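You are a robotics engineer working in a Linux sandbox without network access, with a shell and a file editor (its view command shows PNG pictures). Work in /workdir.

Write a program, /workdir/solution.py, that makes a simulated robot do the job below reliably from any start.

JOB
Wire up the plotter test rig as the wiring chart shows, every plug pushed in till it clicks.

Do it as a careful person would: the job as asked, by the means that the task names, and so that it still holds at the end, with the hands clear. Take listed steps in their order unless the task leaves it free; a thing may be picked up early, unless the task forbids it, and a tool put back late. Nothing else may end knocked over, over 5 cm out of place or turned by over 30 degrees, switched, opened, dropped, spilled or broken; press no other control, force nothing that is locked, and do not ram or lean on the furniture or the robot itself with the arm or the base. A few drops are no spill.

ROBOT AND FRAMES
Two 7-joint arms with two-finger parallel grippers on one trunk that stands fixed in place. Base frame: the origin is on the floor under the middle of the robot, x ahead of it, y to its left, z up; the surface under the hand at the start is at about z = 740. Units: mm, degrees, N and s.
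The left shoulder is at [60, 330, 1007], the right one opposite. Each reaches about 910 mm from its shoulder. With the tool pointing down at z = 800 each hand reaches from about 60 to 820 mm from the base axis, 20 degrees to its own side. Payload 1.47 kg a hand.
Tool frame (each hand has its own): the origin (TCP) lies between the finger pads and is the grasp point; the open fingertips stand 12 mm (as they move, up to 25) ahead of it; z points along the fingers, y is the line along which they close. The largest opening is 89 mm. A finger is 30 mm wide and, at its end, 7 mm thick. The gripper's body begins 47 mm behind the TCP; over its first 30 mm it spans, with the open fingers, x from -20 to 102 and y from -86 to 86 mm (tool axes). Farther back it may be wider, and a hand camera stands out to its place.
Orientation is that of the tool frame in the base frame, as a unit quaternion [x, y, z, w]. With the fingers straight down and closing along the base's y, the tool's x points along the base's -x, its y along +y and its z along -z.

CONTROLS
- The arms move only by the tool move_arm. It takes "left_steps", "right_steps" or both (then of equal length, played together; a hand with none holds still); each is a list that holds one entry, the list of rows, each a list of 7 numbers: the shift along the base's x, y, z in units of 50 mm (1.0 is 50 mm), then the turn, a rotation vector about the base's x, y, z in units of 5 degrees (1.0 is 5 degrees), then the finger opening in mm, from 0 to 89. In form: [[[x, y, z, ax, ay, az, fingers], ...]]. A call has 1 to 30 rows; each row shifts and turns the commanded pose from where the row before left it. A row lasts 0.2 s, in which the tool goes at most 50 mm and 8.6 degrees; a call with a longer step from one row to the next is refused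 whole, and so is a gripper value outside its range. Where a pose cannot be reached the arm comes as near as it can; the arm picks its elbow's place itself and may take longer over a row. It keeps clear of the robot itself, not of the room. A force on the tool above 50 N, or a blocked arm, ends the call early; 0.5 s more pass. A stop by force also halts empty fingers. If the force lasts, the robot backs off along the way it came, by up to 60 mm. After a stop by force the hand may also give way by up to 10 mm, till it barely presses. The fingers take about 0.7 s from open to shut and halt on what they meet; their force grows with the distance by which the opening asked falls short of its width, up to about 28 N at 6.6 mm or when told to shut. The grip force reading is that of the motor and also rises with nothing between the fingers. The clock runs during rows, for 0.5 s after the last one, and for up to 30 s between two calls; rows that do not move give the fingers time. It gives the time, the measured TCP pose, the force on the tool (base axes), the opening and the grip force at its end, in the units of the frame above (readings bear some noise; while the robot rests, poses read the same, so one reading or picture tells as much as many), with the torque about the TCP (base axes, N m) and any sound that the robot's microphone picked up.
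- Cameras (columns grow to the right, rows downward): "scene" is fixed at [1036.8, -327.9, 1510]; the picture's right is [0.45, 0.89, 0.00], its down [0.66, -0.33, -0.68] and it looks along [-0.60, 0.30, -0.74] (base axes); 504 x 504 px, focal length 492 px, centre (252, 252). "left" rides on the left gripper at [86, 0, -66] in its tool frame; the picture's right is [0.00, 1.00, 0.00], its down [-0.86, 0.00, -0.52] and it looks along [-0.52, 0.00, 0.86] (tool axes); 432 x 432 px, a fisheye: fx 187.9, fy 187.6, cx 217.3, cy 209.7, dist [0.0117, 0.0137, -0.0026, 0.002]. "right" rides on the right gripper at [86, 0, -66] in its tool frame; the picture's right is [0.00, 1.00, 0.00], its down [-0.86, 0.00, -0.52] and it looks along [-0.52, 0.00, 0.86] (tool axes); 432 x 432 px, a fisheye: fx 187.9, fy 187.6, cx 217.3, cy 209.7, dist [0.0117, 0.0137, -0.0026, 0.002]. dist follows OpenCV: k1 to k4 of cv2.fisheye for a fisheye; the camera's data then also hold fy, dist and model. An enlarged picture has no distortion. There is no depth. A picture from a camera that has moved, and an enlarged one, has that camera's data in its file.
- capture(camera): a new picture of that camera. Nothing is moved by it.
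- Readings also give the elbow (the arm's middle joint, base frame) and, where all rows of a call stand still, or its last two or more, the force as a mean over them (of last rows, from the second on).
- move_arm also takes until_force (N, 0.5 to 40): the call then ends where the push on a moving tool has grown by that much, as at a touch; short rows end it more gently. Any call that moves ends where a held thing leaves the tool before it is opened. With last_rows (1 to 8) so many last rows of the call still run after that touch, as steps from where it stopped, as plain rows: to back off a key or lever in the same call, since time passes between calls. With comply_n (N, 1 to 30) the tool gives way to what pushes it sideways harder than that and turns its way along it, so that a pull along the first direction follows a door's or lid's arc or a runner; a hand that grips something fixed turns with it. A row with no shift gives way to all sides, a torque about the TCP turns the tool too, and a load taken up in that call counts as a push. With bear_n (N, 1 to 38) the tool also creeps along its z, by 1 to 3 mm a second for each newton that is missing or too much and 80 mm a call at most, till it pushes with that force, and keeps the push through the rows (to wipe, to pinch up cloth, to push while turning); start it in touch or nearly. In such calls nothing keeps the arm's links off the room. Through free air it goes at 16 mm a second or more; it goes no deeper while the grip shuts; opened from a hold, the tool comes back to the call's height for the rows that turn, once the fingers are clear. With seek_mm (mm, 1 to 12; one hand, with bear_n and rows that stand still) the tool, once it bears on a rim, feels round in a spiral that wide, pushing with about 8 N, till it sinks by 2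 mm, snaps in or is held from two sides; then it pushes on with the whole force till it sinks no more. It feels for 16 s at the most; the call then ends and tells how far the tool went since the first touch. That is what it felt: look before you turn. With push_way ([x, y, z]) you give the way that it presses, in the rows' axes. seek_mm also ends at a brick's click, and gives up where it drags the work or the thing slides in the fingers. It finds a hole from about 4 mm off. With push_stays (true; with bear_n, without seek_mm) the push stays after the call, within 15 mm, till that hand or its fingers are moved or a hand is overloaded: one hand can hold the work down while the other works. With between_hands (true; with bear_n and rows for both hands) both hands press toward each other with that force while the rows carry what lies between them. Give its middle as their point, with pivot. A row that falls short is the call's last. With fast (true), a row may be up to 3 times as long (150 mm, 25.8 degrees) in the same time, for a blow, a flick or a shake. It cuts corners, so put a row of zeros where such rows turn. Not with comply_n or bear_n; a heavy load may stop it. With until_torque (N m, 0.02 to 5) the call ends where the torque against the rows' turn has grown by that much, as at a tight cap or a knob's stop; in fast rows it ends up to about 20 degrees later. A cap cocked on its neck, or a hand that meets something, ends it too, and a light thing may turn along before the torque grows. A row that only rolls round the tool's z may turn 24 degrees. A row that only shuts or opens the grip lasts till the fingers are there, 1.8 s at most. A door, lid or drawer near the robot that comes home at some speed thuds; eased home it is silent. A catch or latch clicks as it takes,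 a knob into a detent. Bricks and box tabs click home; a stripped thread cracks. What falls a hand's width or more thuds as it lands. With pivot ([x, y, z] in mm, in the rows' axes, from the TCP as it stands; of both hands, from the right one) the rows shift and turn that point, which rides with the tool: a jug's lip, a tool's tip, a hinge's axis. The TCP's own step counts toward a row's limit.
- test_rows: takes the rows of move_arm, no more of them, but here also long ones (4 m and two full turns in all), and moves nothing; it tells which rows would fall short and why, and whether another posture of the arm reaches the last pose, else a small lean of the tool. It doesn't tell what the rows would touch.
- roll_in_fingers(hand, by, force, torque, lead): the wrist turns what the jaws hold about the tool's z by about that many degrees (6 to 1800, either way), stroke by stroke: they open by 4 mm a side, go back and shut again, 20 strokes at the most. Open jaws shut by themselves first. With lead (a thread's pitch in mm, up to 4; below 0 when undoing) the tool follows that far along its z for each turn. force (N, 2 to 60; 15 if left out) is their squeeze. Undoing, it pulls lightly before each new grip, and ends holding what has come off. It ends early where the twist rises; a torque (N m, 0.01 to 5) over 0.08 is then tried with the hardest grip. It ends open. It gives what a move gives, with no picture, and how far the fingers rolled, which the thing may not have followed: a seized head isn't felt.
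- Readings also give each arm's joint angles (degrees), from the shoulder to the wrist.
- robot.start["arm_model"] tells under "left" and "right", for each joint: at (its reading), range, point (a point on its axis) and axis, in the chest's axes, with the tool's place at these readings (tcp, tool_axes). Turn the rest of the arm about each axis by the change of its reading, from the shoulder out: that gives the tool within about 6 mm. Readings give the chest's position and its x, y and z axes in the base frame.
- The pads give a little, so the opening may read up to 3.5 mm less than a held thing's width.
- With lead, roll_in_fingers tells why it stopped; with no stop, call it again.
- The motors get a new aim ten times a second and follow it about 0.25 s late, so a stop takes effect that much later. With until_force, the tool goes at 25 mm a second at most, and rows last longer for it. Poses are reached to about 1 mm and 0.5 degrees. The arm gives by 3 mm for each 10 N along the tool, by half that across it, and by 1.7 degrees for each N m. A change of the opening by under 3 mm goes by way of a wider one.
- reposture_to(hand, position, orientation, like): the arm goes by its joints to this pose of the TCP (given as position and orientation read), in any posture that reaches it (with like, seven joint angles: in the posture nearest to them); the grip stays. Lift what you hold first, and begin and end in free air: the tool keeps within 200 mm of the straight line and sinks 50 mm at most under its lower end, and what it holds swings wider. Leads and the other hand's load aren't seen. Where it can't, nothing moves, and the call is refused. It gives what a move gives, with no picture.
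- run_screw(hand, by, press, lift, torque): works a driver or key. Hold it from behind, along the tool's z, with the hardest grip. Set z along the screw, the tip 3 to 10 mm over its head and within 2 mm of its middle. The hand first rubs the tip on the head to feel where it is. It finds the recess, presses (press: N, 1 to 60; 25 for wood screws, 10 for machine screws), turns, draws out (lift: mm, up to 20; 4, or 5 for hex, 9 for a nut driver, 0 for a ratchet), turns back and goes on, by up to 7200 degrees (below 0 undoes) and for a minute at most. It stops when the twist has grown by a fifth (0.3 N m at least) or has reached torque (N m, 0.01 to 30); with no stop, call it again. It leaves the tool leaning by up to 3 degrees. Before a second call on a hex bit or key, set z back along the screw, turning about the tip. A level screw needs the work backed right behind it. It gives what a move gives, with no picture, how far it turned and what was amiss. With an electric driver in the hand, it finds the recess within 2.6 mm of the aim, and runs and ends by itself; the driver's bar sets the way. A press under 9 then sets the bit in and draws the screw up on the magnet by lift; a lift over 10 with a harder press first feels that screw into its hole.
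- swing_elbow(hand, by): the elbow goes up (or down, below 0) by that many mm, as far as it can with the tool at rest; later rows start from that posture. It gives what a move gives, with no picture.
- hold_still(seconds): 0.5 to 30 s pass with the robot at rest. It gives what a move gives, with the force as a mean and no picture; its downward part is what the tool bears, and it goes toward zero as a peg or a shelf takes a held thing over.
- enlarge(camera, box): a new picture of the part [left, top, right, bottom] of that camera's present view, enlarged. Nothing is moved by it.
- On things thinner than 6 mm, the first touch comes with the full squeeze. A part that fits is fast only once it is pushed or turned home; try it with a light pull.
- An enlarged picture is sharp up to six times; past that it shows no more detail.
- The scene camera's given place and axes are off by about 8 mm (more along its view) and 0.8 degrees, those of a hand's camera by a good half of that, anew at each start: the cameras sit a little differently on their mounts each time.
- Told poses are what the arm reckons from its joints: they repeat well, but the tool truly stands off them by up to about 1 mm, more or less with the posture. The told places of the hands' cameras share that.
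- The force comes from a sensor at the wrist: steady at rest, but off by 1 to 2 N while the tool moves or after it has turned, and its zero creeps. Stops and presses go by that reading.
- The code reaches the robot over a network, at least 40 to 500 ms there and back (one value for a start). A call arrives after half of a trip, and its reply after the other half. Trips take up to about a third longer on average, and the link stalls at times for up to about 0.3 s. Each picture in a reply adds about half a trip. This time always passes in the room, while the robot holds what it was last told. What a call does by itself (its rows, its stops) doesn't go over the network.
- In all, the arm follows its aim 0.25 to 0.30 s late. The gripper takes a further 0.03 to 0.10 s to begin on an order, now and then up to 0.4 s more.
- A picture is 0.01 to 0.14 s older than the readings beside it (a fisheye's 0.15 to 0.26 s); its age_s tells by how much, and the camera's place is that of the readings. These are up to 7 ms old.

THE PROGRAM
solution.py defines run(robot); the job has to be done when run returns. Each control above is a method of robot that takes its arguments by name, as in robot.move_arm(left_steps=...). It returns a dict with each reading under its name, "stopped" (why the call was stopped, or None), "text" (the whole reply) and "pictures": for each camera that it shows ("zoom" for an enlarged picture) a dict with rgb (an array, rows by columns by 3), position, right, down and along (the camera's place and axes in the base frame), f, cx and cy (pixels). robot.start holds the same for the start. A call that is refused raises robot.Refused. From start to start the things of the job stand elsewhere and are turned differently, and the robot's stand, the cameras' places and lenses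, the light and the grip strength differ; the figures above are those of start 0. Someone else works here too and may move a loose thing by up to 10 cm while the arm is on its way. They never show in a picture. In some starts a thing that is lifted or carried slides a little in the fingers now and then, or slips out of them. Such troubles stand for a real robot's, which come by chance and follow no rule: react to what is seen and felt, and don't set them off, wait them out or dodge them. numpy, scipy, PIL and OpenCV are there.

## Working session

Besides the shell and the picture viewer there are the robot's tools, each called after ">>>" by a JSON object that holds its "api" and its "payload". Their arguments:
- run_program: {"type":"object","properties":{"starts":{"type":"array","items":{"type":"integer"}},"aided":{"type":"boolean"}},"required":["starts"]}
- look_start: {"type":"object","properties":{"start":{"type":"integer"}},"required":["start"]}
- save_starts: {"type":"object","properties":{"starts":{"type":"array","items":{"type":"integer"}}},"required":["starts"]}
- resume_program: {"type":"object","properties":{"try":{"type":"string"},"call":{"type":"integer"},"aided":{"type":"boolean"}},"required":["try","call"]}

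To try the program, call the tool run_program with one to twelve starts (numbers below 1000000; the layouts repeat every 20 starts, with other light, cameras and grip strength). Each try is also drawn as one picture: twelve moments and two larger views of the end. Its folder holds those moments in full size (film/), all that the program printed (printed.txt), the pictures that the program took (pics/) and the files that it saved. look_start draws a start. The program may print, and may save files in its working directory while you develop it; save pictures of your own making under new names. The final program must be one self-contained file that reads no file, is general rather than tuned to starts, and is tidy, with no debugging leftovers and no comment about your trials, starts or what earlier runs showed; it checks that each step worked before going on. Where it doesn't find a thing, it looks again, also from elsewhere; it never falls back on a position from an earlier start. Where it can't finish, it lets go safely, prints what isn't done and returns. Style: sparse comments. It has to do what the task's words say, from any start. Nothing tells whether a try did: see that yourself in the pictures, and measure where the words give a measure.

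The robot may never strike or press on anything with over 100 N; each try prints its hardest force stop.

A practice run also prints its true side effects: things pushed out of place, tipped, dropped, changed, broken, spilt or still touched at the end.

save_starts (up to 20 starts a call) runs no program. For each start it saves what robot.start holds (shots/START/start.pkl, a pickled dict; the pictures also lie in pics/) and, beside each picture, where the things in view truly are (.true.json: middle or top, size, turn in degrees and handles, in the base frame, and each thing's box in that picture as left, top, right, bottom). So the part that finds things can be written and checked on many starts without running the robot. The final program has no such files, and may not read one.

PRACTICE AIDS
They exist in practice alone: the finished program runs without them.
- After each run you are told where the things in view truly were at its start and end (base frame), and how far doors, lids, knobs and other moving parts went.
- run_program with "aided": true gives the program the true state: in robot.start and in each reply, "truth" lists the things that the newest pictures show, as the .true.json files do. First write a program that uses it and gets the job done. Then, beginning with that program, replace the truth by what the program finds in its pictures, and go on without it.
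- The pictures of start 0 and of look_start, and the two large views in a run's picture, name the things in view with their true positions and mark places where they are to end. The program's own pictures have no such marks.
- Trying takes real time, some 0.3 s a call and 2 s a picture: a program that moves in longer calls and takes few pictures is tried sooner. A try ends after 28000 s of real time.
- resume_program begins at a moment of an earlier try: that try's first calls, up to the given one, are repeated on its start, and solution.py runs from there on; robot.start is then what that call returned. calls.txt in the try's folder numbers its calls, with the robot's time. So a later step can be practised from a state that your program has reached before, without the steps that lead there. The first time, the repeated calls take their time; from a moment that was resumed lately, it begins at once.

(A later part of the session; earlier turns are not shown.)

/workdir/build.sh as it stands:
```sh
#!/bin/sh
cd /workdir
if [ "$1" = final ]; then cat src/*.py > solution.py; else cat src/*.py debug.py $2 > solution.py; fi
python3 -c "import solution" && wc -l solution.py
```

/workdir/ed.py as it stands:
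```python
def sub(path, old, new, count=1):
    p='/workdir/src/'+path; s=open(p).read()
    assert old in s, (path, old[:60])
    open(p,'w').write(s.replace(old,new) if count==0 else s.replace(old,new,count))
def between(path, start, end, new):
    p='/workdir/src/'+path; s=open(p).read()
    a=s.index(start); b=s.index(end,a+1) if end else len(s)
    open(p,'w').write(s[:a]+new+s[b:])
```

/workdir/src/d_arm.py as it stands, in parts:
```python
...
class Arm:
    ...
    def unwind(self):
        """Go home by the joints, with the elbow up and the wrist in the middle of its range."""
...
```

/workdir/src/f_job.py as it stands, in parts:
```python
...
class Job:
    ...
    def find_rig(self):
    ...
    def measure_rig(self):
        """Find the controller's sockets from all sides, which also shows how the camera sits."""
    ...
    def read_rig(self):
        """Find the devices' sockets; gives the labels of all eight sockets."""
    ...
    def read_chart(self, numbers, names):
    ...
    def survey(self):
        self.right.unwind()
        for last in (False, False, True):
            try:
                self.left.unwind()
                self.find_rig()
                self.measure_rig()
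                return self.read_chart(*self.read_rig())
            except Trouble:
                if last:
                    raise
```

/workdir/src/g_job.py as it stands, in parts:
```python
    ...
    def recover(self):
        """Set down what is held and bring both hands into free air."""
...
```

```bash
cd /workdir && cat src/g_job.py
```

```text
    # ------------------------------------------------------------ looking at the leads

    def plugs_in(self, views, colour):
        """What may be loose plugs of that colour, as (score, pose), best first."""
        x, y = self.rig.at[:2]
        found = distinct([item for view in views
                          for item in lying_plugs(view, colour, (x - 370, x + 345), (y - 370, y + 30))])
        seats = np.reshape([self.seat(socket).at for socket in self.seated_of(colour)], (-1, 3))
        seats = on_ray(seats, views[0], LYING_Z)
        return [(score, plug) for score, plug in found if distances(plug.at, seats) > 12
                and (self.rig.local(plug.at)[1] < -6 or abs(self.rig.local(plug.at)[0]) > 295)]

    def close_look(self, colour, guess, size=45):
        """The lying plug nearest to the guess in an enlarged picture, or None, and that picture."""
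        view = self.left.look_at(guess.at + lattice([-size, size], [-size, size], [0]))
        x, y = guess.at[:2]
        found = [plug for _, plug in lying_plugs(view, colour, (x - 40, x + 40), (y - 40, y + 40))]
        starts = sorted(found, key=lambda plug: length(plug.at - guess.at))[:1] + [guess]
        fits = [fit_plug(view, colour, Pose(np.array([*start.at[:2], TABLE_Z + z]),
                                            turn([0, 0, heading(start.axes[:, 1])]) @ turn([0, roll, 0])),
                         [6, 6, 1.5, 8, 8, 15])
                for start in starts for z, roll in ((PLUG_HEIGHT / 2, 0), (PLUG_WIDTH / 2, 90))]
        plug, support = max(fits, key=lambda fit: fit[1])
        return Pose(plug.at, turn([0, 0, heading(plug.axes[:, 1])])) if support > 0.55 else None, view

    def cables_in(self, views, x_range, y_range):
        sheet = Sheet(self.rig, x_range, y_range, 1.5)
        return {colour: cable_points(views, colour, sheet, [boot_of(self.seat(s)) for s in self.seated_of(colour)],
                                     self.lying) for colour in COLOURS}

    def look_over(self, colour, x=0.0):
        """Find all loose plugs and cables; the plugs of this colour are checked closely."""
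        self.left.opening = 89.0
        self.travel(self.left, self.lookout(x), 880)
        views = [self.left.look_at(self.rig.world(lattice(half, [-380, 0], [0]))) for half in ([-340, 20], [-20, 340])]
        for other in COLOURS:
            count = 2 - len(self.seated_of(other))
            found = self.plugs_in(views, other) if count else []
            self.lying[other] = [plug for score, plug in found[:count] if score > 0.8 and other != colour]
            for _, guess in found[:4]:
                if other == colour and len(self.lying[colour]) < count:
                    plug, _ = self.close_look(colour, guess)
                    if plug and distances(plug.at, [known.at for known in self.lying[colour]]) > 11:
                        self.lying[colour].append(plug)
        self.cables = self.cables_in(views, (-320, 335), (-390, -9))

    def find_plugs(self, colour):
        for x in (0, -170, 110):
            self.look_over(colour, x)
            if self.lying[colour]:
                break
        return list(self.lying[colour])

    def look_again(self, colour, seen):
        """The plug and the cables round it, from close above."""
        plug, view = self.close_look(colour, seen)
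        if plug is None:
            raise Trouble(f"the {colour} plug is no longer where it was seen")
        self.lying[colour] = [plug] + [other for other in self.lying[colour]
                                       if distances(other.at, [seen.at, plug.at]) > 11]
        x, y, _ = self.rig.local(plug.at)
        for other, points in self.cables_in([view], (x - 50, x + 50), (y - 50, min(y + 50, -9))).items():
            old = self.cables[other]
            self.cables[other] = np.vstack([points, old[~view.sees(old) | (distances(old, plug.at) > 50)]])
        return plug

    def other_cables(self, colour):
        return np.vstack([points for other, points in self.cables.items() if other != colour])

    def fixed_cables(self, colour):
        return np.vstack([np.zeros((0, 3)), *(points for other, points in self.cables.items()
                                              if other != colour and self.seated_of(other))])

    def is_crossed(self, colour):
        """Whether another cable may lie over this lead."""
        own = np.vstack([self.cables[colour], *(plug.world(SPINE) for plug in self.lying[colour])])
        return colour != self.on_top and distances(own, self.other_cables(colour)).min(initial=np.inf) < 5

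    def is_right_one(self, colour, plug):
        """A lead keeps the bend in which it lies, and coils if its plugs are seated crosswise."""
        points = self.cables[colour]
        return sweep(plug, points) <= min((sweep(other, points) for other in self.lying[colour]
                                           if other is not plug), default=0)

    # ------------------------------------------------------------ choosing a grip

    def fits_socket(self, hold, socket, spare=0.0, room=4.0):
        """Whether the left hand can bring a plug that it holds so into the socket."""
        tools = [tool_for(self.seat(socket, back), hold) for back in (0, STANDOFF)]
        obstacles = self.obstacles(but=self.seat(socket))
        return all(self.left.spare(tool) > spare and obstacles.room(tool, 24) > room for tool in tools)

    def free_grips(self, colour, thing, size, options, arms):
        """Those grips on the thing that an arm reaches with the hand clear of all else."""
        obstacles = self.obstacles(True, None if size == CABLE else thing)
        others, fixed = self.other_cables(colour), self.fixed_cables(colour)
        if size != CABLE and distances(thing.world(SPINE - [0, 8, 0]), fixed).min() < 4:
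            return
        own, others = (points[distances(points, thing.at) < 80] for points in (self.cables[colour], others))
        for option, arm in itertools.product(options, arms):
            grip = table_grip(arm, thing, size, *option)
            if (arm.spare(grip.tool) > 0 and (size == CABLE or pad_share(grip.hold) > 0.22)
                    and not fouls(grip, own, others)
                    and grip.tool.world(hand_points(grip.opening))[:, 2].min() > TABLE_Z + option[0] - 0.1
                    and all(obstacles.room(grip.tool.moved(-up * grip.tool.axes[:, 2]), grip.opening) > 2
                            for up in (0, 15, 30, 50))):
                yield grip

    def plugging_grip(self, colour, plug, socket):
        grips = self.free_grips(colour, plug, PLUG, PLUGGING_GRIPS, [self.left])
        return next((grip for grip in grips if self.fits_socket(grip.hold, socket)), None)

    def shifting_grip(self, colour, plug):
        return next(self.free_grips(colour, plug, PLUG, SHIFTING_GRIPS, [self.left, self.right]), None)

    def tries(self, thing, within=8.0):
        return sum(distances(place, thing.at) < within for place in self.tried)

    # ------------------------------------------------------------ picking up and setting down

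    def hover(self, colour, grip):
        """Bring the hand over the thing and see that it is still there."""
        if grip.arm is self.right:
            self.travel(self.left, LEFT_PARK, 1060)
        grip.arm.opening = 40.0
        above = grip.tool.moved(-70 * grip.tool.axes[:, 2])
        self.travel(grip.arm, above, min(above.at[2], 860))
        around = grip.tool.then(grip.hold).at + lattice(range(-20, 21), range(-20, 21), [0])
        if coloured([grip.arm.look_at(around)], around, colour).mean() < 0.03:
            raise Trouble(f"the {colour} lead is no longer where it was seen")

    def close_on(self, colour, grip):
        arm = grip.arm
        arm.opening = grip.opening
        way = [grip.tool.moved(-up * grip.tool.axes[:, 2]) for up in (60, 20)]
        if length(turn_vector(arm.pose.axes @ grip.tool.axes.T)) > 15:
            self.travel(arm, way[0])
        arm.move(*way, stride=20, within=0.8)
        if arm.feel(grip.tool) > 4.0:
            raise Trouble("the fingers came down on something")
        arm.set_fingers(0.0)
        if not -3.6 < arm.gap - grip.width < 1.2:
            raise Trouble(f"the fingers closed to {arm.gap:.0f} mm, not {grip.width:.0f}")
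        self.held = colour, grip

    def take(self, colour, plug, choose):
        """Grip the lying plug as choose says and lift it; False if it was lying on its side."""
        self.tried.append(plug.at)
        grip = choose(plug)
        self.hover(colour, grip)
        if grip.arm is self.left:
            plug = self.look_again(colour, plug)
            grip = choose(plug)
            if grip is None or grip.arm is not self.left:
                raise Trouble(f"the {colour} plug cannot be gripped where it lies")
        self.close_on(colour, grip)
        self.lying[colour] = [other for other in self.lying[colour] if other is not plug]
        square = grip.arm.gap > PLUG_WIDTH - 1.5
        if not square:
            roll = TOPPLING_ROLL * (-1) ** (self.setbacks[colour] + len(self.tried) // 2)
            self.held = colour, grip._replace(hold=Pose(grip.hold.at, turn([roll, 0, 0]) @ grip.hold.axes))
        back = grip.arm.pose.moved(-18 * plug.axes[:, 1] + 8 * UP)
        if grip.arm.spare(back) < 0 or distances(plug.world([0, NOSE_END, 0]), self.other_cables(colour)) > 15:
            back = grip.arm.pose.moved(8 * UP)
        grip.arm.move(back, back.moved(15 * UP), stride=8)
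        return square

    def clear_places(self, colour, near):
        """Poses in which the left hand could take a plug of that colour squarely, best first."""
        places = self.rig.world(lattice(range(-252, 220, 6), range(-250, -64, 12), [PLUG_HEIGHT / 2]))
        spine = places[:, None] + lattice([0], range(-30, 21, 10), [0]) @ self.rig.axes.T
        cables = self.other_cables(colour)
        low = cables[:, 2] < TABLE_Z + 6
        plugs = [plug.world(SPINE) for found in self.lying.values() for plug in found]
        cost = length(places - near) + 80 * (distances(places, self.tried) < 15)
        for points, needed, weight in ((cables[low], 14, 30), (cables[low], 26, 4), (cables[~low], 36, 40),
                                       (plugs, 42, 40)):
            cost += weight * np.maximum(needed - distances(spine, points).min(1), 0)
        for socket in self.seated_of(colour):
            cost += 1e4 * (distances(places, boot_of(self.seat(socket))) > CABLE_LENGTH - 90)
        poses = (Pose(place, self.rig.axes) for place in places[np.argsort(cost)])
        return (pose for pose in poses if self.left.spare(tool_for(pose, hold_of(11, 20))) > 10)

    def set_down(self, tool):
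        """Lower the hand toward that pose until it touches, and let go."""
        arm = self.held[1].arm
        arm.move(tool.moved(20 * UP), stride=10)
        arm.feel(tool.moved(-6 * UP), 4.0)
        arm.move(arm.pose.moved(2 * UP))
        self.let_go(arm)

    def lay_down(self):
        """Set what is held down in a clear place."""
        colour, grip = self.held
        arm, obstacles = grip.arm, self.obstacles(True)
        for place in self.clear_places(colour, arm.pose.then(grip.hold).at):
            tool = tool_for(place, grip.hold)
            if arm.spare(tool) > 5 and obstacles.room(tool, 28) > 3:
                self.travel(arm, tool.moved(45 * UP), tool.at[2] + 45, 20)
                return self.set_down(tool)
        raise Trouble("there is no place to set the plug down")

    def let_go(self, arm):
        """Open the fingers and draw them back; the right hand goes out of the way."""
        if arm.opening == 0:
            arm.set_fingers(arm.gap + 10)
        self.held = None
        arm.move(arm.pose.moved(-45 * arm.pose.axes[:, 2]), stride=15)
        if arm is self.right:
            self.travel(arm, RIGHT_PARK, 900)

    def shift(self, colour):
        """Move one of the lead's plugs to a clear place; tells whether one could be gripped."""
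        for plug in self.lying[colour]:
            if self.tries(plug) < 2 and self.shifting_grip(colour, plug):
                self.take(colour, plug, lambda seen: self.shifting_grip(colour, seen))
                self.lay_down()
                return True
        return False

    def upright(self, x, y, z, yaw):
        """The pose, fingers straight down, that has the held thing about there and so headed."""
        grip = self.held[1]
        tool = tool_for(self.placed(x, y, z, yaw), grip.hold)
        return Pose(tool.at, attitude(grip.arm.angles(tool.axes)[0]))

    def hoist(self, hanging):
        """Lift the held lead from among the others, and lay it on top of them with its plugs to the left."""
        colour, grip = self.held
        arm, thing = grip.arm, grip.arm.pose.then(grip.hold)
        (x, y, _), yaw, top = self.rig.local(thing.at), heading(thing.axes[:, 1]), hanging + 60
        landing = np.array([LANDING_X, LANDING_Y + 30 * (self.setbacks[colour] % 3)])
        columns = np.linspace([x, min(y, -120)], landing, 11)
        column = next((xy for xy in columns if arm.spare(self.upright(*xy, top, yaw)) > -130), landing)
        self.lying[colour] = []
        arm.move(arm.pose.moved(40 * UP), self.upright(*column, 0.6 * top, yaw), self.upright(*column, top, yaw),
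                 self.upright(*landing, top, 0), stride=18)
        arm.play(np.zeros((10, 6)))
        end = landing + [min(0.85 * hanging, 230), 0]
        arm.move(self.upright(*landing, hanging + 10, 0), self.upright(*end, 35, 0), stride=15)
        self.on_top = colour
        self.set_down(self.upright(*end, 4, 0))

    def fetch(self, colour):
        """Take a loose lead by its middle and lay it out afresh; tells whether it could be gripped."""
        points = self.cables[colour]
        if not len(points):
            return False
        ends = [plug.at for plug in self.lying[colour]] or [points[points[:, 1].argmax()]]
        spots = points[(points[:, 2] < TABLE_Z + 6) & (distances(points, ends) > 42)]
        for near in spots[np.argsort(np.abs(distances(spots, ends) - CABLE_LENGTH / 2))][::8]:
            spot = straight_stretch(points, near)
            if spot is None or self.tries(spot, 15):
                continue
            for grip in self.free_grips(colour, spot, CABLE, CABLE_GRIPS, [self.left, self.right]):
                self.tried.append(spot.at)
                self.hover(colour, grip)
                self.close_on(colour, grip)
                self.hoist(HANGING - min(1.1 * distances(spot.at, ends), HANGING / 2))
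                return True
        return False

    # ------------------------------------------------------------ plugging in

    def measure_hold(self, view):
        """Note where the plug now is in the left hand; tells whether that is much as before."""
        colour, grip = self.held
        tool = self.left.pose
        doubt = [3, 5, 5, 10, 8 if self.left.gap > PLUG_WIDTH + 1.5 else 1, 1.5]
        best = (None, 0.0)
        for along, pitch in lattice([0, -4, 4, -8, 8, -12], [0, -12, 12, -25, 25]):
            fit = fit_plug(view, colour, tool.then(grip.hold), doubt, "sides", [0, along, 0, pitch, 0, 0])
            best = max(best, fit, key=lambda item: item[1])
            if best[1] > 0.85:
                break
        if best[1] < 0.6:
            raise Trouble(f"the {colour} plug is not seen between the fingers")
        hold = tool.inverse().then(best[0])
        self.held = colour, grip._replace(hold=hold)
        return length(hold.at - grip.hold.at) < 4 and length(turn_vector(hold.axes @ grip.hold.axes.T)) < 5

    def line_up(self, socket):
        """Look at plug and socket together; gives the plug's pose when it is home."""
        front = front_of(self.rig, self.xs[socket])
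        for _ in range(3):
            self.left.move(tool_for(self.seat(socket, STANDOFF), self.hold), stride=15)
            view = self.left.look_at(np.vstack([self.left.pose.then(self.hold).world(SIGNS * [14, 30, 10]),
                                                front.world(SIGNS * [14, 12, 0])]))
            as_before = self.measure_hold(view)
            if pad_share(self.hold) < 0.12 or not self.fits_socket(self.hold, socket, -6, 0):
                raise Trouble("the plug has slid too far in the fingers")
            if as_before:
                break
        seen = find_socket(view, front, socket < 4, 4)
        return self.seat(socket).moved(0 if seen is None else seen - front.at)

    @property
    def hold(self):
        return self.held[1].hold

    def push_home(self):
        """Push the held plug in, feeling for the hole; tells whether it clicked."""
        before = len(self.left.sounds)
        self.left.play(np.zeros((3, 6)), bear_n=15, seek_mm=4, push_way=self.rig.axes[:, 1].tolist())
        sounds = self.left.sounds[before:]
        return sounds.rfind("snap") > sounds.rfind("pop")

    def plug_in(self, socket):
        """Carry the held plug to the socket, push it in till it clicks and let it go."""
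        standoff = tool_for(self.seat(socket, STANDOFF), self.hold)
        self.travel(self.left, standoff, standoff.at[2] + 30, 20)
        for _ in range(3):
            home = self.line_up(socket)
            near = home.moved(-(NOSE_END - BODY_END + 3) * home.axes[:, 1])
            self.left.move(tool_for(near, self.hold), stride=10, within=0.8)
            if self.push_home():
                self.seated.add(socket)
                self.tried.clear()
                return self.let_go(self.left)
            self.left.move(self.left.pose.moved(-20 * home.axes[:, 1]), stride=5)
        raise Trouble("the plug does not go in")

    def is_far(self, socket):
        return self.left.spare(tool_for(self.seat(socket, STANDOFF), hold_of(11, 19, 10))) < 4

    def hold_for(self, socket):
        """The plainest hold with which the left hand works at that socket."""
        if self.is_far(socket):
            holds = [hold_of(10, 16, tilt, roll) for roll in (37, 39, 35, 33, 41, 31, 43, 45) for tilt in (8, 3, 14)]
        else:
            holds = [hold_of(11, 18, tilt) for tilt in (5, 10, 15)]
        hold = next((hold for hold in holds if self.fits_socket(hold, socket, 4, 2.5)), None)
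        if hold is None:
            raise Trouble("a socket is out of reach")
        return hold

    def unplug(self, socket, bound_for):
        """Draw the plug out of the socket with the hold that it needs for the other one."""
        hold = self.hold_for(bound_for)
        width = PLUG_DIAGONAL if self.is_far(bound_for) else PLUG_WIDTH
        grip = Grip(self.left, tool_for(self.seat(socket), hold), width + 11, hold, width)
        self.left.opening = grip.opening
        self.travel(self.left, grip.tool.moved(-60 * grip.tool.axes[:, 2]))
        self.close_on(self.wanted[socket], grip)
        self.seated.discard(socket)
        sounds = self.left.sounds
        self.left.move(self.left.pose.moved(-STANDOFF * self.rig.axes[:, 1]), stride=4)
        self.left.sounds = sounds

    def take_out(self, socket):
        self.unplug(socket, socket)
        self.lay_down()
        self.on_top = None

    def check_sockets(self):
        """Look at the seated plugs; one that is not home no longer counts."""
        self.left.sounds = self.right.sounds = ""
        self.left.opening = 89.0
        self.travel(self.left, self.lookout(), 880)
        for socket in sorted(self.seated):
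            seat = self.seat(socket)
            view = self.left.look_at(seat.world(SIGNS * 30))
            plug, support = fit_plug(view, self.wanted[socket], seat, [1.5, 5, 0.3, 3, 3, 3], "nose")
            out = -seat.local(plug.at)[1]
            _log("socket", socket, round(support, 2), seat.local(plug.at))
            if support < 0.5 or abs(out) > 3:
                self.seated.discard(socket)

    # ------------------------------------------------------------ the order of work

    def leads_to_do(self):
        """Far sockets come first, while there is room for the slanted hand at the controller."""
        devices = sorted(range(4, 8), key=lambda s: (not self.is_far(s), self.xs[s] < 0, -abs(self.xs[s])))
        return [colour for colour in (self.wanted[socket] for socket in devices)
                if len(self.seated_of(colour)) < 2 and self.setbacks[colour] < MOST_SETBACKS]

    def rearrange(self, colour, must):
        """Change how the lead lies, so that its next plug can be taken; tells whether that was done."""
        seated = self.seated_of(colour)
        if not seated:
            return self.fetch(colour) or (must and self.shift(colour))
        if self.is_crossed(colour) or len(self.tried) > 2 or not self.shift(colour):
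            self.take_out(seated[0])
        return True

    def pick(self, colour, socket):
        """Take a plug for the socket, or else rearrange the lead; tells whether one is held."""
        plugs, seated = self.find_plugs(colour), self.seated_of(colour)
        ready = [plug for plug in plugs if self.plugging_grip(colour, plug, socket)]
        first = [plug for plug in ready if not self.tries(plug) and (seated or self.is_right_one(colour, plug))]
        free = colour == self.on_top or (len(ready + seated) == 2 and not self.is_crossed(colour))
        if not (first and free) and self.rearrange(colour, not first):
            self.setbacks[colour] += 1
            return False
        if not first:
            self.tried.clear()
            raise Trouble(f"the {colour} lead cannot be gripped where it lies")
        if not self.take(colour, first[0], lambda seen: self.plugging_grip(colour, seen, socket)):
            raise Trouble(f"the {colour} plug was lying on its side")
        self.on_top = colour
        return True

    def advance(self, colour):
        """Plug in one end of the lead, the right one first, or do what has to come before that.

        A far socket is reached only with a slanted grip, which the table leaves no room for:
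        the lead's socket on the controller holds the plug while the hand takes that grip.
        """
        own, device = self.sockets_of(colour)
        by_way_of = device not in self.seated and self.is_far(device)
        socket = own if by_way_of else max({own, device} - self.seated, key=lambda s: self.xs[s])
        if by_way_of and own - 1 in self.seated:
            return self.take_out(own - 1)
        if socket not in self.seated:
            if not self.pick(colour, socket):
                return
            self.plug_in(socket)
        if by_way_of:
            self.unplug(own, device)
            self.plug_in(device)

    def recover(self):
        """Set down what is held and bring both hands into free air."""
        if self.held and self.held[1].arm.holds:
            try:
                self.lay_down()
            except Trouble as trouble:
                print(f"Letting go where it is: {trouble}.")
        self.held = None
        for arm in (self.left, self.right):
            try:
                if arm.pose.at[2] < 860 or arm.opening == 0 or (
                        arm is self.right and length(arm.pose.at - RIGHT_PARK.at) > 20):
                    self.let_go(arm)
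            except Trouble:
                arm.stuck = True
            if arm.stuck:
                arm.unwind()

    def wire(self):
        troubled = False
        for _ in range(MOST_STEPS):
            colour = None
            try:
                if troubled:
                    self.recover()
                    troubled = False
                if "pop" in self.left.sounds + self.right.sounds or not self.leads_to_do():
                    self.check_sockets()
                if not self.leads_to_do():
                    return
                colour = self.leads_to_do()[0]
                self.advance(colour)
            except (Trouble, self.robot.Refused) as trouble:
                print(f"Trying again: {trouble}.")
                troubled = True
                if colour:
                    self.setbacks[colour] += 1
        self.recover()


def run(robot):
    job = Job(robot)
    try:
        job.survey()
        job.wire()
        job.travel(job.left, job.lookout(), 900)
    except (Trouble, robot.Refused) as trouble:
        print(f"Stopped: {trouble}.")
    left_over = [colour for colour in COLOURS if len(job.seated_of(colour)) < 2]
    if left_over:
        print("Not fully plugged in:", ", ".join(left_over))
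```

```bash
cd /workdir && cat src/c_plug.py src/cc_cable.py debug.py; cat ol.sh
```

```text
# ---------------------------------------------------------------- plugs

PLUG_WIDTH, PLUG_HEIGHT, BODY_END, NOSE_END, BOOT_END = 16.0, 13.0, 13.0, 22.0, -23.0
LYING_Z = TABLE_Z + PLUG_HEIGHT / 2
SIGNS = lattice([-1, 1], [-1, 1], [-1, 1])


def block(half, bevel):
    return np.vstack([SIGNS * (np.array(half) - bevel * (1 - way)) for way in np.eye(3)])


def ring(radius, y):
    angles = np.linspace(0, 2 * np.pi, 16, endpoint=False)
    return np.array([radius * np.cos(angles), 0 * angles + y, radius * np.sin(angles)]).T


PARTS = {"boot": np.vstack([ring(4.1, -BODY_END), ring(2.75, BOOT_END)]),
         "body": block([PLUG_WIDTH / 2, BODY_END, PLUG_HEIGHT / 2], 1.2),
         "nose": block([5.0, 4.5, 2.5], 0.4) + [0, NOSE_END - 4.5, 0]}
SPOTS = {"body": lattice([-5, 0, 5], [-9, -3, 3, 9.5], [5]),
         "beside": np.vstack([lattice([-13, 13], [-8, 0, 8], [0]), lattice([-8, 8], [-23, 22], [0])]),
         "boot": lattice([-1, 1], [-17, -20], [1.5]),
         "nose": lattice([-2, 2], [18.5, 20.5], [2.5]),
         "by nose": np.array([[-9, 21, 0], [9, 21, 0], [0, 28, 0]], float)}


def boot_of(plug):
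    return plug.world([0.0, BOOT_END, 0.0])


def whiteness(rgb):
    return rgb.min(-1) / (rgb.max(-1) + 25)


def plug_scores(view, colour, guess, steps):
    """How much like a plug the view looks with guess changed by each step (shift, turn)."""
    turns = turn(steps[:, 3:])
    rgb = {name: view.sample(guess.world(np.einsum("nij,mj->nmi", turns, spots) + steps[:, None, :3]))
           for name, spots in SPOTS.items()}
    body, beside = (np.clip(tint(rgb[name], colour) - 0.5, 0, 1).mean(1) for name in ("body", "beside"))
    bright = rgb["body"].max(-1).mean(1, keepdims=True) + 10
    boot = np.clip((0.95 - rgb["boot"].max(-1) / bright) / 0.55, 0, 1).mean(1)
    nose = whiteness(rgb["nose"]) - whiteness(rgb["by nose"]).mean(1, keepdims=True)
    return 0.5 * (body - beside) + 0.25 * boot + 0.25 * np.clip(nose / 0.14, 0, 1).mean(1)


def stepped(pose, step):
    return pose.then(Pose(step[:3], turn(step[3:])))


def best_step(view, colour, guess, steps):
    scores = plug_scores(view, colour, guess, steps)
    near = np.flatnonzero(scores > scores.max() - 0.03)
    near = near[length(steps[near, 3:] - steps[scores.argmax(), 3:]) < 30]
    return stepped(guess, steps[near].mean(0)), float(scores.max())


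def lying_plugs(view, colour, x_range, y_range):
    """The plugs of this colour that lie in that part of the table, as (score, pose), best first."""
    sheet = Sheet(level(LYING_Z + 3), x_range, y_range, 1.5)
    mask = (tint(view.sample(sheet.points), colour) > 1).astype(np.float32)
    full = cv2.filter2D(mask, -1, disc(5) / disc(5).sum())
    full *= (cv2.blur(mask, (27, 27)) < 0.55) & view.sees(sheet.points, 4)
    steps = lattice(range(-6, 7, 2), range(-6, 7, 2), [0], [0], [0], range(-180, 180, 10))
    finer = lattice(range(-3, 4), range(-3, 4), [0], [0], [0], range(-16, 17, 4))
    found = []
    for _ in range(8):
        if full.max() < 0.6:
            break
        row, column = np.unravel_index(cv2.blur(full, (5, 5)).argmax(), full.shape)
        cv2.circle(full, (int(column), int(row)), 9, 0, -1)
        seed = Pose(sheet.point([column, row]) - 3 * UP, np.eye(3))
        plug, score = best_step(view, colour, best_step(view, colour, seed, steps)[0], finer)
        if score > 0.55:
            found.append((score, plug))
    return distinct(found)


def distinct(found):
    kept = []
    for score, plug in sorted(found, key=lambda item: -item[0]):
        if all(length(plug.at - other.at) > 13 for _, other in kept):
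            kept.append((score, plug))
    return kept


def outline(view, plug, hidden):
    """Points on the plug's visible outline: their part, place on the plug and outward way."""
    order = list(PARTS) if plug.local(view.pose.at)[1] < 0 else list(PARTS)[::-1]
    names, places, ways, nearer = [], [], [], []
    for name in [name for name in order if name != hidden]:
        corners = PARTS[name]
        uv = view.project(plug.world(corners)).astype(np.float32)
        hull = cv2.convexHull(uv, returnPoints=False).ravel()
        for a, b in zip(hull, np.roll(hull, -1)):
            count = max(1, round(length(corners[b] - corners[a]) / 1.5))
            way = unit((uv[b] - uv[a])[::-1] * [1, -1])
            if hidden == "sides" and name == "body" and abs(way[0]) > 0.9:
                continue
            for share in (np.arange(count) + 0.5) / count:
                place = corners[a] + share * (corners[b] - corners[a])
                pixel = (uv[a] + share * (uv[b] - uv[a])).tolist()
                if place[1] > BOOT_END + 1 and all(
                        cv2.pointPolygonTest(shape, pixel, True) < -2 for shape in nearer):
                    names.append(name)
                    places.append(place)
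                    ways.append(way)
        nearer.append(uv[hull])
    return np.array(names), np.array(places), np.array(ways)


def edges_near(view, colour, plug, reach, hidden):
    """The outline's points with the pixels of the edges found across them and their strength."""
    names, places, ways = outline(view, plug, hidden)
    per_mm = view.focal[0] / length(plug.at - view.pose.at)
    offsets = np.arange(-round(reach * 10) - 8, round(reach * 10) + 9) * 0.1 * per_mm
    start = view.project(plug.world(places))
    lines = start[:, None] + ways[:, None] * offsets[:, None]
    aside = ways[:, None, ::-1] * [1, -1] * 0.3 * per_mm
    rgb = sum(look_up(view.rgb, lines + k * aside) for k in (-1, 0, 1)) / 3
    coloured = np.clip(tint(rgb, colour) / 2, 0, 1)
    looks = np.select([names[:, None] == "body", names[:, None] == "nose"],
                      [coloured, whiteness(rgb) * 4], -np.log(rgb.max(-1) + 15) * 1.5)
    looks = cv2.blur(looks.astype(np.float32), (7, 1))
    change = np.clip(looks[:, 3:-13] - looks[:, 13:-3], 0, 1)
    slope = length(rgb[:, 10:-6] - rgb[:, 6:-10]) / (length(rgb[:, 8:-8]).mean(1, keepdims=True) + 30)
    strength = change * slope * np.exp(-0.5 * (offsets[8:-8] / (reach * per_mm)) ** 2)
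    best = strength.argmax(1)
    weights = np.sqrt(np.clip(strength.max(1) / 0.12, 0, 1))
    return places, ways, start + ways * offsets[8:-8][best, None], weights, per_mm


def fit_plug(view, colour, guess, doubt, hidden=None, start=(0,) * 6):
    """The plug's pose from its outline, and the share of the outline that bears it out.

    doubt tells how far off guess may be, along and about the plug's own axes. hidden is
    "sides" for a plug between the fingers and "nose" for one in a socket.
    """
    step = np.array(start, float)
    for reach in (3.0, 2.0, 1.2, 0.8, 0.6):
        places, ways, edges, weights, per_mm = edges_near(view, colour, stepped(guess, step), reach, hidden)

        def misses(q):
            return ((view.project(stepped(guess, q).world(places)) - edges) * ways).sum(1) / per_mm

        for _ in range(3):
            trust = weights / np.sqrt(1 + (misses(step) / (0.3 * reach)) ** 2) / 0.3
            step = solve(lambda q: np.concatenate([misses(q) * trust, q / np.array(doubt)]), step)
    return stepped(guess, step), float(np.mean((np.abs(misses(step)) < 0.35) & (weights > 0.4)))


def solve(misses, start):
    """One step of Gauss and Newton toward the least squared misses."""
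    now = misses(start)
    slopes = np.array([misses(start + 0.01 * way) - now for way in np.eye(len(start))]).T / 0.01
    return start - np.linalg.lstsq(slopes, now, rcond=None)[0]


# ---------------------------------------------------------------- cables

CABLE_WIDTH, CABLE_LENGTH, DROOP = 4.5, 425.0, 90.0
RAISED_Z = TABLE_Z + PLUG_HEIGHT
SPINE = lattice([0], np.arange(BOOT_END + 1, NOSE_END, 1.5), [0])


def cable_z(points, boots):
    """How high a cable is at these places, if it hangs from those boots of seated plugs."""
    share = (1 + np.cos(np.pi * np.minimum(distances(points, boots) / DROOP, 1))) / 2
    return TABLE_Z + CABLE_WIDTH / 2 + (SOCKET_Z - CABLE_WIDTH / 2) * share


def on_ray(points, view, z):
    """The places at height z that look the same as the points."""
    rays = view.pose.at - points
    return points + rays * (z - points[:, 2:]) / rays[:, 2:]


def coloured(views, points, colour):
    return np.any([(tint(view.sample(points), colour) > 1) & view.sees(points) for view in views], axis=0)


def cable_points(views, colour, sheet, boots, lying):
    """Points on that cable, in views from one place; lying holds each colour's loose plugs."""
    points = sheet.points.copy()
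    points[..., 2] = cable_z(points, boots)
    mask = coloured(views, points, colour)
    mask = np.any([blob for blob, _ in blobs(mask)] + [mask & False], axis=0)
    raised = cv2.morphologyEx(mask.astype(np.uint8), cv2.MORPH_OPEN, disc(4))[mask] > 0
    points = points[mask]
    keep = np.ones(len(points), bool)
    for other, plugs in lying.items():
        for plug in plugs:
            if other == colour:
                for z in TABLE_Z + np.array([2, 6, 10, 14]):
                    keep &= (np.abs(plug.local(on_ray(points, views[0], z))) > [11.5, 16.5, 11]).any(1)
            else:
                top = plug.world(SPINE) + 5 * UP
                across = top[coloured(views, top[None], colour)[0]]
                raised |= distances(on_ray(points, views[0], RAISED_Z), across) < 26
    raised &= points[:, 2] < RAISED_Z
    points[raised] = on_ray(points[raised], views[0], RAISED_Z)
    return points[keep]


def straight_stretch(points, near):
    """The pose of the cable at a point, with the rest of it to the left, or None at a bend or fork."""
    around = points[length(points - near) < 11, :2]
    if len(around) < 15:
        return None
    spread, ways = np.linalg.eigh(np.cov(around.T))
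    if spread[0] > 3.5 or spread[1] < 25:
        return None
    middle = np.array([*around.mean(0), TABLE_Z + CABLE_WIDTH / 2])
    return min((Pose(middle, turn([0, 0, heading(way)])) for way in (ways[:, 1], -ways[:, 1])),
               key=lambda spot: sweep(spot, points))


def sweep(pose, points):
    """How far to the right of the pose the cable lies on the whole."""
    return pose.local(points)[:, 0].mean() if len(points) else 0.0


# ---- development only
import time as _time, traceback as _tb, builtins as _b, pickle as _pk
np.set_printoptions(precision=1, suppress=True, linewidth=200)
_LOG = []
_N = [0]
def _log(*a):
    _LOG.append(" ".join(str(x) for x in a))
def _fmt(x):
    if isinstance(x, Pose):
        return f"P({x.at} {turn_vector(x.axes)})"
    if isinstance(x, Grip):
        return f"G({x.arm.side} {x.tool.at} {x.arm.angles(x.tool.axes)} o{x.opening:.0f} h{x.hold.at} sp{x.arm.spare(x.tool):.0f})"
    if callable(x): return "fn"
    if isinstance(x, Arm): return x.side
    if isinstance(x, View): return "V"
    if isinstance(x, (list, tuple)): return "[" + ", ".join(_fmt(i) for i in x) + "]"
    if isinstance(x, np.ndarray) and x.size > 12: return "A"
    if isinstance(x, float): return f"{x:.2f}"
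    return str(x)
_D = [0]
def _wrap(cls, name):
    f = getattr(cls, name, None)
    if f is None: return
    def g(self, *a, **k):
        _log("  " * _D[0] + f">{name}", _fmt(a))
        _D[0] += 1
        try:
            r = f(self, *a, **k)
        except Exception as e:
            _log("  " * _D[0] + f"!{name}", e)
            raise
        finally:
            _D[0] -= 1
        if r is not None: _log("  " * _D[0] + f"<{name}", _fmt(r))
        return r
    setattr(cls, name, g)
for _n in [n for n in vars(Job) if callable(getattr(Job, n)) and not n.startswith("_") and n not in
           "seat placed sockets_of seated_of obstacles travel lookout face_corners view_from fits_socket free_grips is_far leads_to_do read_chart read_rig plugs_in cables_in other_cables fixed_cables future_cables tries clear_places hold_for upright is_right_one".split()]:
    _wrap(Job, _n)
_fit = fit_plug
def fit_plug(*a, **k):
    r = _fit(*a, **k)
    if _LOG and _LOG[-1].lstrip().startswith("fits"): _LOG[-1] += f" {r[1]:.2f}"
    else: _log("  " * _D[0] + f"fits {r[1]:.2f}")
    return r
class _Robot:
    def __init__(s, r): s._r = r; s.start = r.start; s.Refused = r.Refused
    def __getattr__(s, n):
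        def g(**k):
            _N[0] += 1
            r = getattr(s._r, n)(**k)
            if n == "move_arm":
                for h in ("left", "right"):
                    if np.linalg.norm(r[h + "_contact_force"]) > 22: print("FORCE", _N[0], h, r[h + "_contact_force"])
                h = "left" if "left_steps" in k else "right"
                rows = k[h + "_steps"][0]
                if len(rows) > 1 or any(rows[0][:6]) or r["stopped"] or r.get("heard") or abs(r[h + "_finger_gap"] - rows[0][6]) > 2:
                    _log("  " * _D[0] + f"#{_N[0]} t{r['clock']:.0f} {h[0]} n{len(rows)}", r[h + "_position"], "F", r[h + "_contact_force"], "g", r[h + "_finger_gap"],
                         [x for x in k if not x.endswith("steps")] or "", (r["stopped"] or "")[:150], r.get("heard") or "", r.get(f"the {h} tool went since the first touch") or "",
                         "el", [round(v) for v in r[h + "_elbow"]])
            else:
                _log("  " * _D[0] + f"#{_N[0]} {n}")
            return r
        return g
_init = Job.__init__
_J = []
def _i(self, robot):
    _init(self, robot); _J.append(self)
Job.__init__ = _i
MOST_STEPS = 36
_run = run
def run(robot):
    try:
        _run(_Robot(robot))
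    except Exception:
        print(_tb.format_exc()[-900:])
    j = _J[0]
    print("seated", sorted(j.seated), "t", round(j.left.reading["clock"]))
    _log("rig", _fmt(j.rig), j.xs, j.left.fix.round(2).tolist(), j.wanted)
    open("log.txt", "w").write("\n".join(_LOG) + "\n")
    _pk.dump(dict(rig=j.rig and tuple(j.rig), xs=j.xs, fix=j.left.fix, wanted=j.wanted), open("state.pkl", "wb"))
#!/bin/sh
# ol.sh RUN... : one line for each step
for r in "$@"; do echo "== $r"; ./lg.sh $r 100 | grep -v "socket [0-7]" | sed -e 's/, P(\[\([-0-9. ]*\)\] \[[-0-9.]* *[-0-9.]* *[-0-9.]* /(\1|/; s/>shift \[\([a-z]*\),.*/>shift/; s/>take \[[a-z]*/>take/; s/#\([0-9]*\) t[0-9]* . n8 .*pop/pop#\1/; s/>fetch.*/>fetch/; s/ \[\]//' | tr '\n' ';' | sed 's/; >advance/\n>adv/g; s/; >/ /g' | cut -c1-420; echo; done
```

```bash
cd /workdir && python3 - <<'E'
from ed import *
sub("f_job.py", """        self.right.unwind()
        for last in (False, False, True):
            try:
                self.left.unwind()
                self.find_rig()
                self.measure_rig()
                return self.read_chart(*self.read_rig())
            except Trouble:
                if last:
                    raise
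""", """        self.right.unwind()
        self.left.unwind()
        for last in (False, False, True):
            try:
                self.find_rig()
                self.measure_rig()
                return self.read_chart(*self.read_rig())
            except Trouble:
                if last:
                    raise
                self.recover()
""")
E
./build.sh
```

```text
1504 solution.py
```

>>> {"api": "run_program", "payload": {"starts": [4,1,15,11,0,10]}}

```text
start 4: the program ran to its end; ended at 506 s after 367 calls; force stops 0; side effects: none; picture: runs/018_start4/film.png
truly, at the start (base frame, mm): yellow lead middle [666.0, -185.0, 744.0]; yellow plug middle [576.0, -94.0, 747.0], turned 28.0 degrees; yellow plug middle [632.0, -59.0, 747.0], turned 30.0 degrees; blue lead middle [286.0, -174.0, 743.0]; blue plug middle [320.0, -49.0, 746.0], turned -30.0 degrees; blue plug middle [377.0, -82.0, 746.0], turned -30.0 degrees; red lead middle [662.0, -160.0, 744.0]; red plug middle [714.0, -41.0, 746.0], turned -39.0 degrees; red plug middle [767.0, -84.0, 746.0], turned -38.0 degrees; green lead middle [402.0, -136.0, 743.0]; green plug middle [437.0, -9.0, 746.0], turned -36.0 degrees; green plug middle [491.0, -48.0, 746.0], turned -36.0 degrees; wiring chart middle [530.0, 245.0, 873.0], turned 1.0 degrees
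truly, at the end (base frame, mm): yellow lead middle [448.0, -72.0, 758.0]; yellow plug middle [400.0, 51.0, 778.0], turned 0.0 degrees; yellow plug middle [485.0, 51.0, 778.0], turned 0.0 degrees; blue lead middle [654.0, -59.0, 757.0]; blue plug middle [525.0, 51.0, 778.0], turned 1.0 degrees; blue plug middle [780.0, 51.0, 778.0], turned -1.0 degrees; red lead middle [437.0, -59.0, 759.0]; red plug middle [310.0, 51.0, 779.0], turned 1.0 degrees; red plug middle [565.0, 51.0, 778.0], turned -1.0 degrees; green lead middle [655.0, -72.0, 759.0]; green plug middle [605.0, 51.0, 778.0], turned 0.0 degrees; green plug middle [690.0, 51.0, 778.0], turned -1.0 degrees; wiring chart middle [530.0, 245.0, 873.0], turned 1.0 degrees
seated [0, 1, 2, 3, 4, 5, 6, 7] t 506

start 1: the program ran to its end; ended at 501 s after 387 calls; force stops 0; side effects: none; picture: runs/018_start1/film.png
truly, at the start (base frame, mm): yellow lead middle [554.0, -69.0, 743.0]; yellow plug middle [552.0, 61.0, 746.0], turned -13.0 degrees; yellow plug middle [616.0, 46.0, 746.0], turned -13.0 degrees; blue lead middle [292.0, -105.0, 744.0]; blue plug middle [262.0, 21.0, 746.0], turned -1.0 degrees; blue plug middle [327.0, 20.0, 746.0], turned -2.0 degrees; red lead middle [748.0, -53.0, 743.0]; red plug middle [671.0, 51.0, 746.0], turned 22.0 degrees; red plug middle [732.0, 76.0, 746.0], turned 22.0 degrees; green lead middle [369.0, -87.0, 743.0]; green plug middle [393.0, 40.0, 746.0], turned -26.0 degrees; green plug middle [453.0, 12.0, 746.0], turned -26.0 degrees; wiring chart middle [475.0, 296.0, 873.0], turned -1.0 degrees; contour slice middle [987.0, -119.0, 745.0], turned 0.0 degrees
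truly, at the end (base frame, mm): yellow lead middle [447.0, -22.0, 759.0]; yellow plug middle [400.0, 101.0, 778.0], turned 0.0 degrees; yellow plug middle [485.0, 101.0, 779.0], turned 0.0 degrees; blue lead middle [652.0, -9.0, 757.0]; blue plug middle [525.0, 101.0, 778.0], turned 1.0 degrees; blue plug middle [780.0, 101.0, 778.0], turned -1.0 degrees; red lead middle [437.0, -9.0, 758.0]; red plug middle [310.0, 101.0, 779.0], turned 1.0 degrees; red plug middle [564.0, 101.0, 779.0], turned -2.0 degrees; green lead middle [648.0, -22.0, 758.0]; green plug middle [605.0, 101.0, 778.0], turned 0.0 degrees; green plug middle [690.0, 101.0, 778.0], turned -1.0 degrees; wiring chart middle [469.0, 302.0, 873.0], turned -5.0 degrees
seated [0, 1, 2, 3, 4, 5, 6, 7] t 501

start 15: the program ran to its end; ended at 482 s after 369 calls; force stops 0; side effects: none; picture: runs/018_start15/film.png
truly, at the start (base frame, mm): yellow lead middle [603.0, -88.0, 743.0]; yellow plug middle [585.0, 40.0, 746.0], turned -7.0 degrees; yellow plug middle [651.0, 32.0, 746.0], turned -7.0 degrees; blue lead middle [367.0, -185.0, 742.0]; blue plug middle [318.0, -65.0, 746.0], turned 7.0 degrees; blue plug middle [384.0, -57.0, 746.0], turned 7.0 degrees; red lead middle [704.0, -164.0, 743.0]; red plug middle [700.0, -35.0, 746.0], turned -13.0 degrees; red plug middle [764.0, -49.0, 746.0], turned -13.0 degrees; green lead middle [393.0, -66.0, 744.0]; green plug middle [363.0, 59.0, 746.0], turned 1.0 degrees; green plug middle [429.0, 60.0, 746.0], turned 0.0 degrees; wiring chart middle [468.0, 302.0, 873.0], turned 1.0 degrees
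truly, at the end (base frame, mm): yellow lead middle [447.0, -22.0, 760.0]; yellow plug middle [400.0, 101.0, 779.0], turned 0.0 degrees; yellow plug middle [485.0, 101.0, 778.0], turned 0.0 degrees; blue lead middle [653.0, -9.0, 758.0]; blue plug middle [525.0, 101.0, 778.0], turned 1.0 degrees; blue plug middle [779.0, 101.0, 778.0], turned -2.0 degrees; red lead middle [439.0, -9.0, 759.0]; red plug middle [310.0, 101.0, 779.0], turned 1.0 degrees; red plug middle [565.0, 101.0, 778.0], turned -1.0 degrees; green lead middle [648.0, -22.0, 759.0]; green plug middle [605.0, 101.0, 778.0], turned -1.0 degrees; green plug middle [690.0, 101.0, 778.0], turned -1.0 degrees; wiring chart middle [468.0, 302.0, 873.0], turned 1.0 degrees
truly, parts that move: hand granulator crank turns from 0 (shut) to 360 (open) degrees: 0 at the start, 0 to 0 on the way, 0 at the end
seated [0, 1, 2, 3, 4, 5, 6, 7] t 482

start 11: the program ran to its end; ended at 584 s after 434 calls; force stops 0; side effects: none; picture: runs/018_start11/film.png
truly, at the start (base frame, mm): yellow lead middle [589.0, -196.0, 743.0]; yellow plug middle [593.0, -76.0, 746.0], turned -20.0 degrees; yellow plug middle [661.0, -78.0, 746.0], turned -22.0 degrees; blue lead middle [393.0, -141.0, 743.0]; blue plug middle [333.0, -25.0, 746.0], turned 13.0 degrees; blue plug middle [398.0, -11.0, 746.0], turned 12.0 degrees; red lead middle [725.0, -111.0, 743.0]; red plug middle [659.0, 7.0, 746.0], turned 2.0 degrees; red plug middle [725.0, 9.0, 746.0], turned 2.0 degrees; green lead middle [499.0, -167.0, 744.0]; green plug middle [467.0, -33.0, 746.0], turned 1.0 degrees; green plug middle [533.0, -50.0, 746.0], turned 2.0 degrees; wiring chart middle [537.0, 240.0, 873.0], turned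 0.0 degrees
truly, at the end (base frame, mm): yellow lead middle [447.0, -72.0, 759.0]; yellow plug middle [400.0, 51.0, 778.0], turned 0.0 degrees; yellow plug middle [485.0, 51.0, 778.0], turned 0.0 degrees; blue lead middle [652.0, -59.0, 757.0]; blue plug middle [525.0, 51.0, 778.0], turned 1.0 degrees; blue plug middle [779.0, 51.0, 778.0], turned -3.0 degrees; red lead middle [449.0, -58.0, 759.0]; red plug middle [310.0, 51.0, 779.0], turned 1.0 degrees; red plug middle [565.0, 51.0, 778.0], turned -1.0 degrees; green lead middle [645.0, -72.0, 759.0]; green plug middle [605.0, 51.0, 778.0], turned 0.0 degrees; green plug middle [690.0, 51.0, 778.0], turned -1.0 degrees; wiring chart middle [537.0, 240.0, 873.0], turned 0.0 degrees
Trying again: the left arm did not get there (it fell short).
seated [0, 1, 2, 3, 4, 5, 6, 7] t 584

start 0: the program ran to its end; ended at 600 s after 442 calls; force stops 0; side effects: none; picture: runs/018_start0/film.png
truly, at the start (base frame, mm): yellow lead middle [631.0, -58.0, 743.0]; yellow plug middle [556.0, 48.0, 746.0], turned 20.0 degrees; yellow plug middle [618.0, 71.0, 746.0], turned 20.0 degrees; blue lead middle [438.0, -178.0, 742.0]; blue plug middle [396.0, -56.0, 746.0], turned 5.0 degrees; blue plug middle [462.0, -51.0, 746.0], turned 5.0 degrees; red lead middle [753.0, -175.0, 743.0]; red plug middle [729.0, -47.0, 746.0], turned -4.0 degrees; red plug middle [795.0, -52.0, 746.0], turned -4.0 degrees; green lead middle [424.0, -61.0, 744.0]; green plug middle [431.0, 69.0, 746.0], turned -22.0 degrees; green plug middle [492.0, 44.0, 746.0], turned -22.0 degrees; wiring chart middle [547.0, 295.0, 873.0], turned 1.0 degrees
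truly, at the end (base frame, mm): yellow lead middle [448.0, -22.0, 760.0]; yellow plug middle [400.0, 101.0, 778.0], turned 0.0 degrees; yellow plug middle [485.0, 101.0, 779.0], turned 0.0 degrees; blue lead middle [652.0, -9.0, 757.0]; blue plug middle [525.0, 101.0, 779.0], turned 0.0 degrees; blue plug middle [779.0, 101.0, 778.0], turned -2.0 degrees; red lead middle [437.0, -8.0, 763.0]; red plug middle [565.0, 101.0, 778.0], turned 179.0 degrees; red plug middle [310.0, 101.0, 779.0], turned -179.0 degrees; green lead middle [656.0, -20.0, 759.0]; green plug middle [605.0, 101.0, 778.0], turned 0.0 degrees; green plug middle [690.0, 101.0, 779.0], turned -1.0 degrees; wiring chart middle [547.0, 295.0, 873.0], turned 1.0 degrees
seated [0, 1, 2, 3, 4, 5, 6, 7] t 600

start 10: the program ran to its end; ended at 601 s after 386 calls; force stops 0; side effects: none; picture: runs/018_start10/film.png
truly, at the start (base frame, mm): yellow lead middle [606.0, -91.0, 744.0]; yellow plug middle [577.0, 36.0, 746.0], turned 1.0 degrees; yellow plug middle [643.0, 32.0, 746.0], turned -3.0 degrees; blue lead middle [350.0, -63.0, 743.0]; blue plug middle [340.0, 67.0, 746.0], turned -10.0 degrees; blue plug middle [404.0, 54.0, 746.0], turned -11.0 degrees; red lead middle [700.0, -127.0, 744.0]; red plug middle [743.0, -13.0, 746.0], turned -39.0 degrees; red plug middle [803.0, -39.0, 746.0], turned -35.0 degrees; green lead middle [428.0, -64.0, 744.0]; green plug middle [457.0, 61.0, 746.0], turned -25.0 degrees; green plug middle [516.0, 32.0, 746.0], turned -27.0 degrees; wiring chart middle [559.0, 292.0, 873.0], turned 1.0 degrees
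truly, at the end (base frame, mm): yellow lead middle [448.0, -22.0, 759.0]; yellow plug middle [400.0, 101.0, 779.0], turned 0.0 degrees; yellow plug middle [485.0, 101.0, 778.0], turned 0.0 degrees; blue lead middle [651.0, -9.0, 757.0]; blue plug middle [525.0, 101.0, 778.0], turned 1.0 degrees; blue plug middle [779.0, 101.0, 778.0], turned -3.0 degrees; red lead middle [435.0, -9.0, 759.0]; red plug middle [310.0, 101.0, 778.0], turned 1.0 degrees; red plug middle [565.0, 101.0, 778.0], turned -1.0 degrees; green lead middle [641.0, -22.0, 758.0]; green plug middle [605.0, 101.0, 778.0], turned 0.0 degrees; green plug middle [690.0, 101.0, 778.0], turned -1.0 degrees; wiring chart middle [559.0, 292.0, 873.0], turned 1.0 degrees
truly, parts that move: hand granulator crank turns from 0 (shut) to 360 (open) degrees: 0 at the start, 0 to 0 on the way, 0 at the end
seated [0, 1, 2, 3, 4, 5, 6, 7] t 601
```

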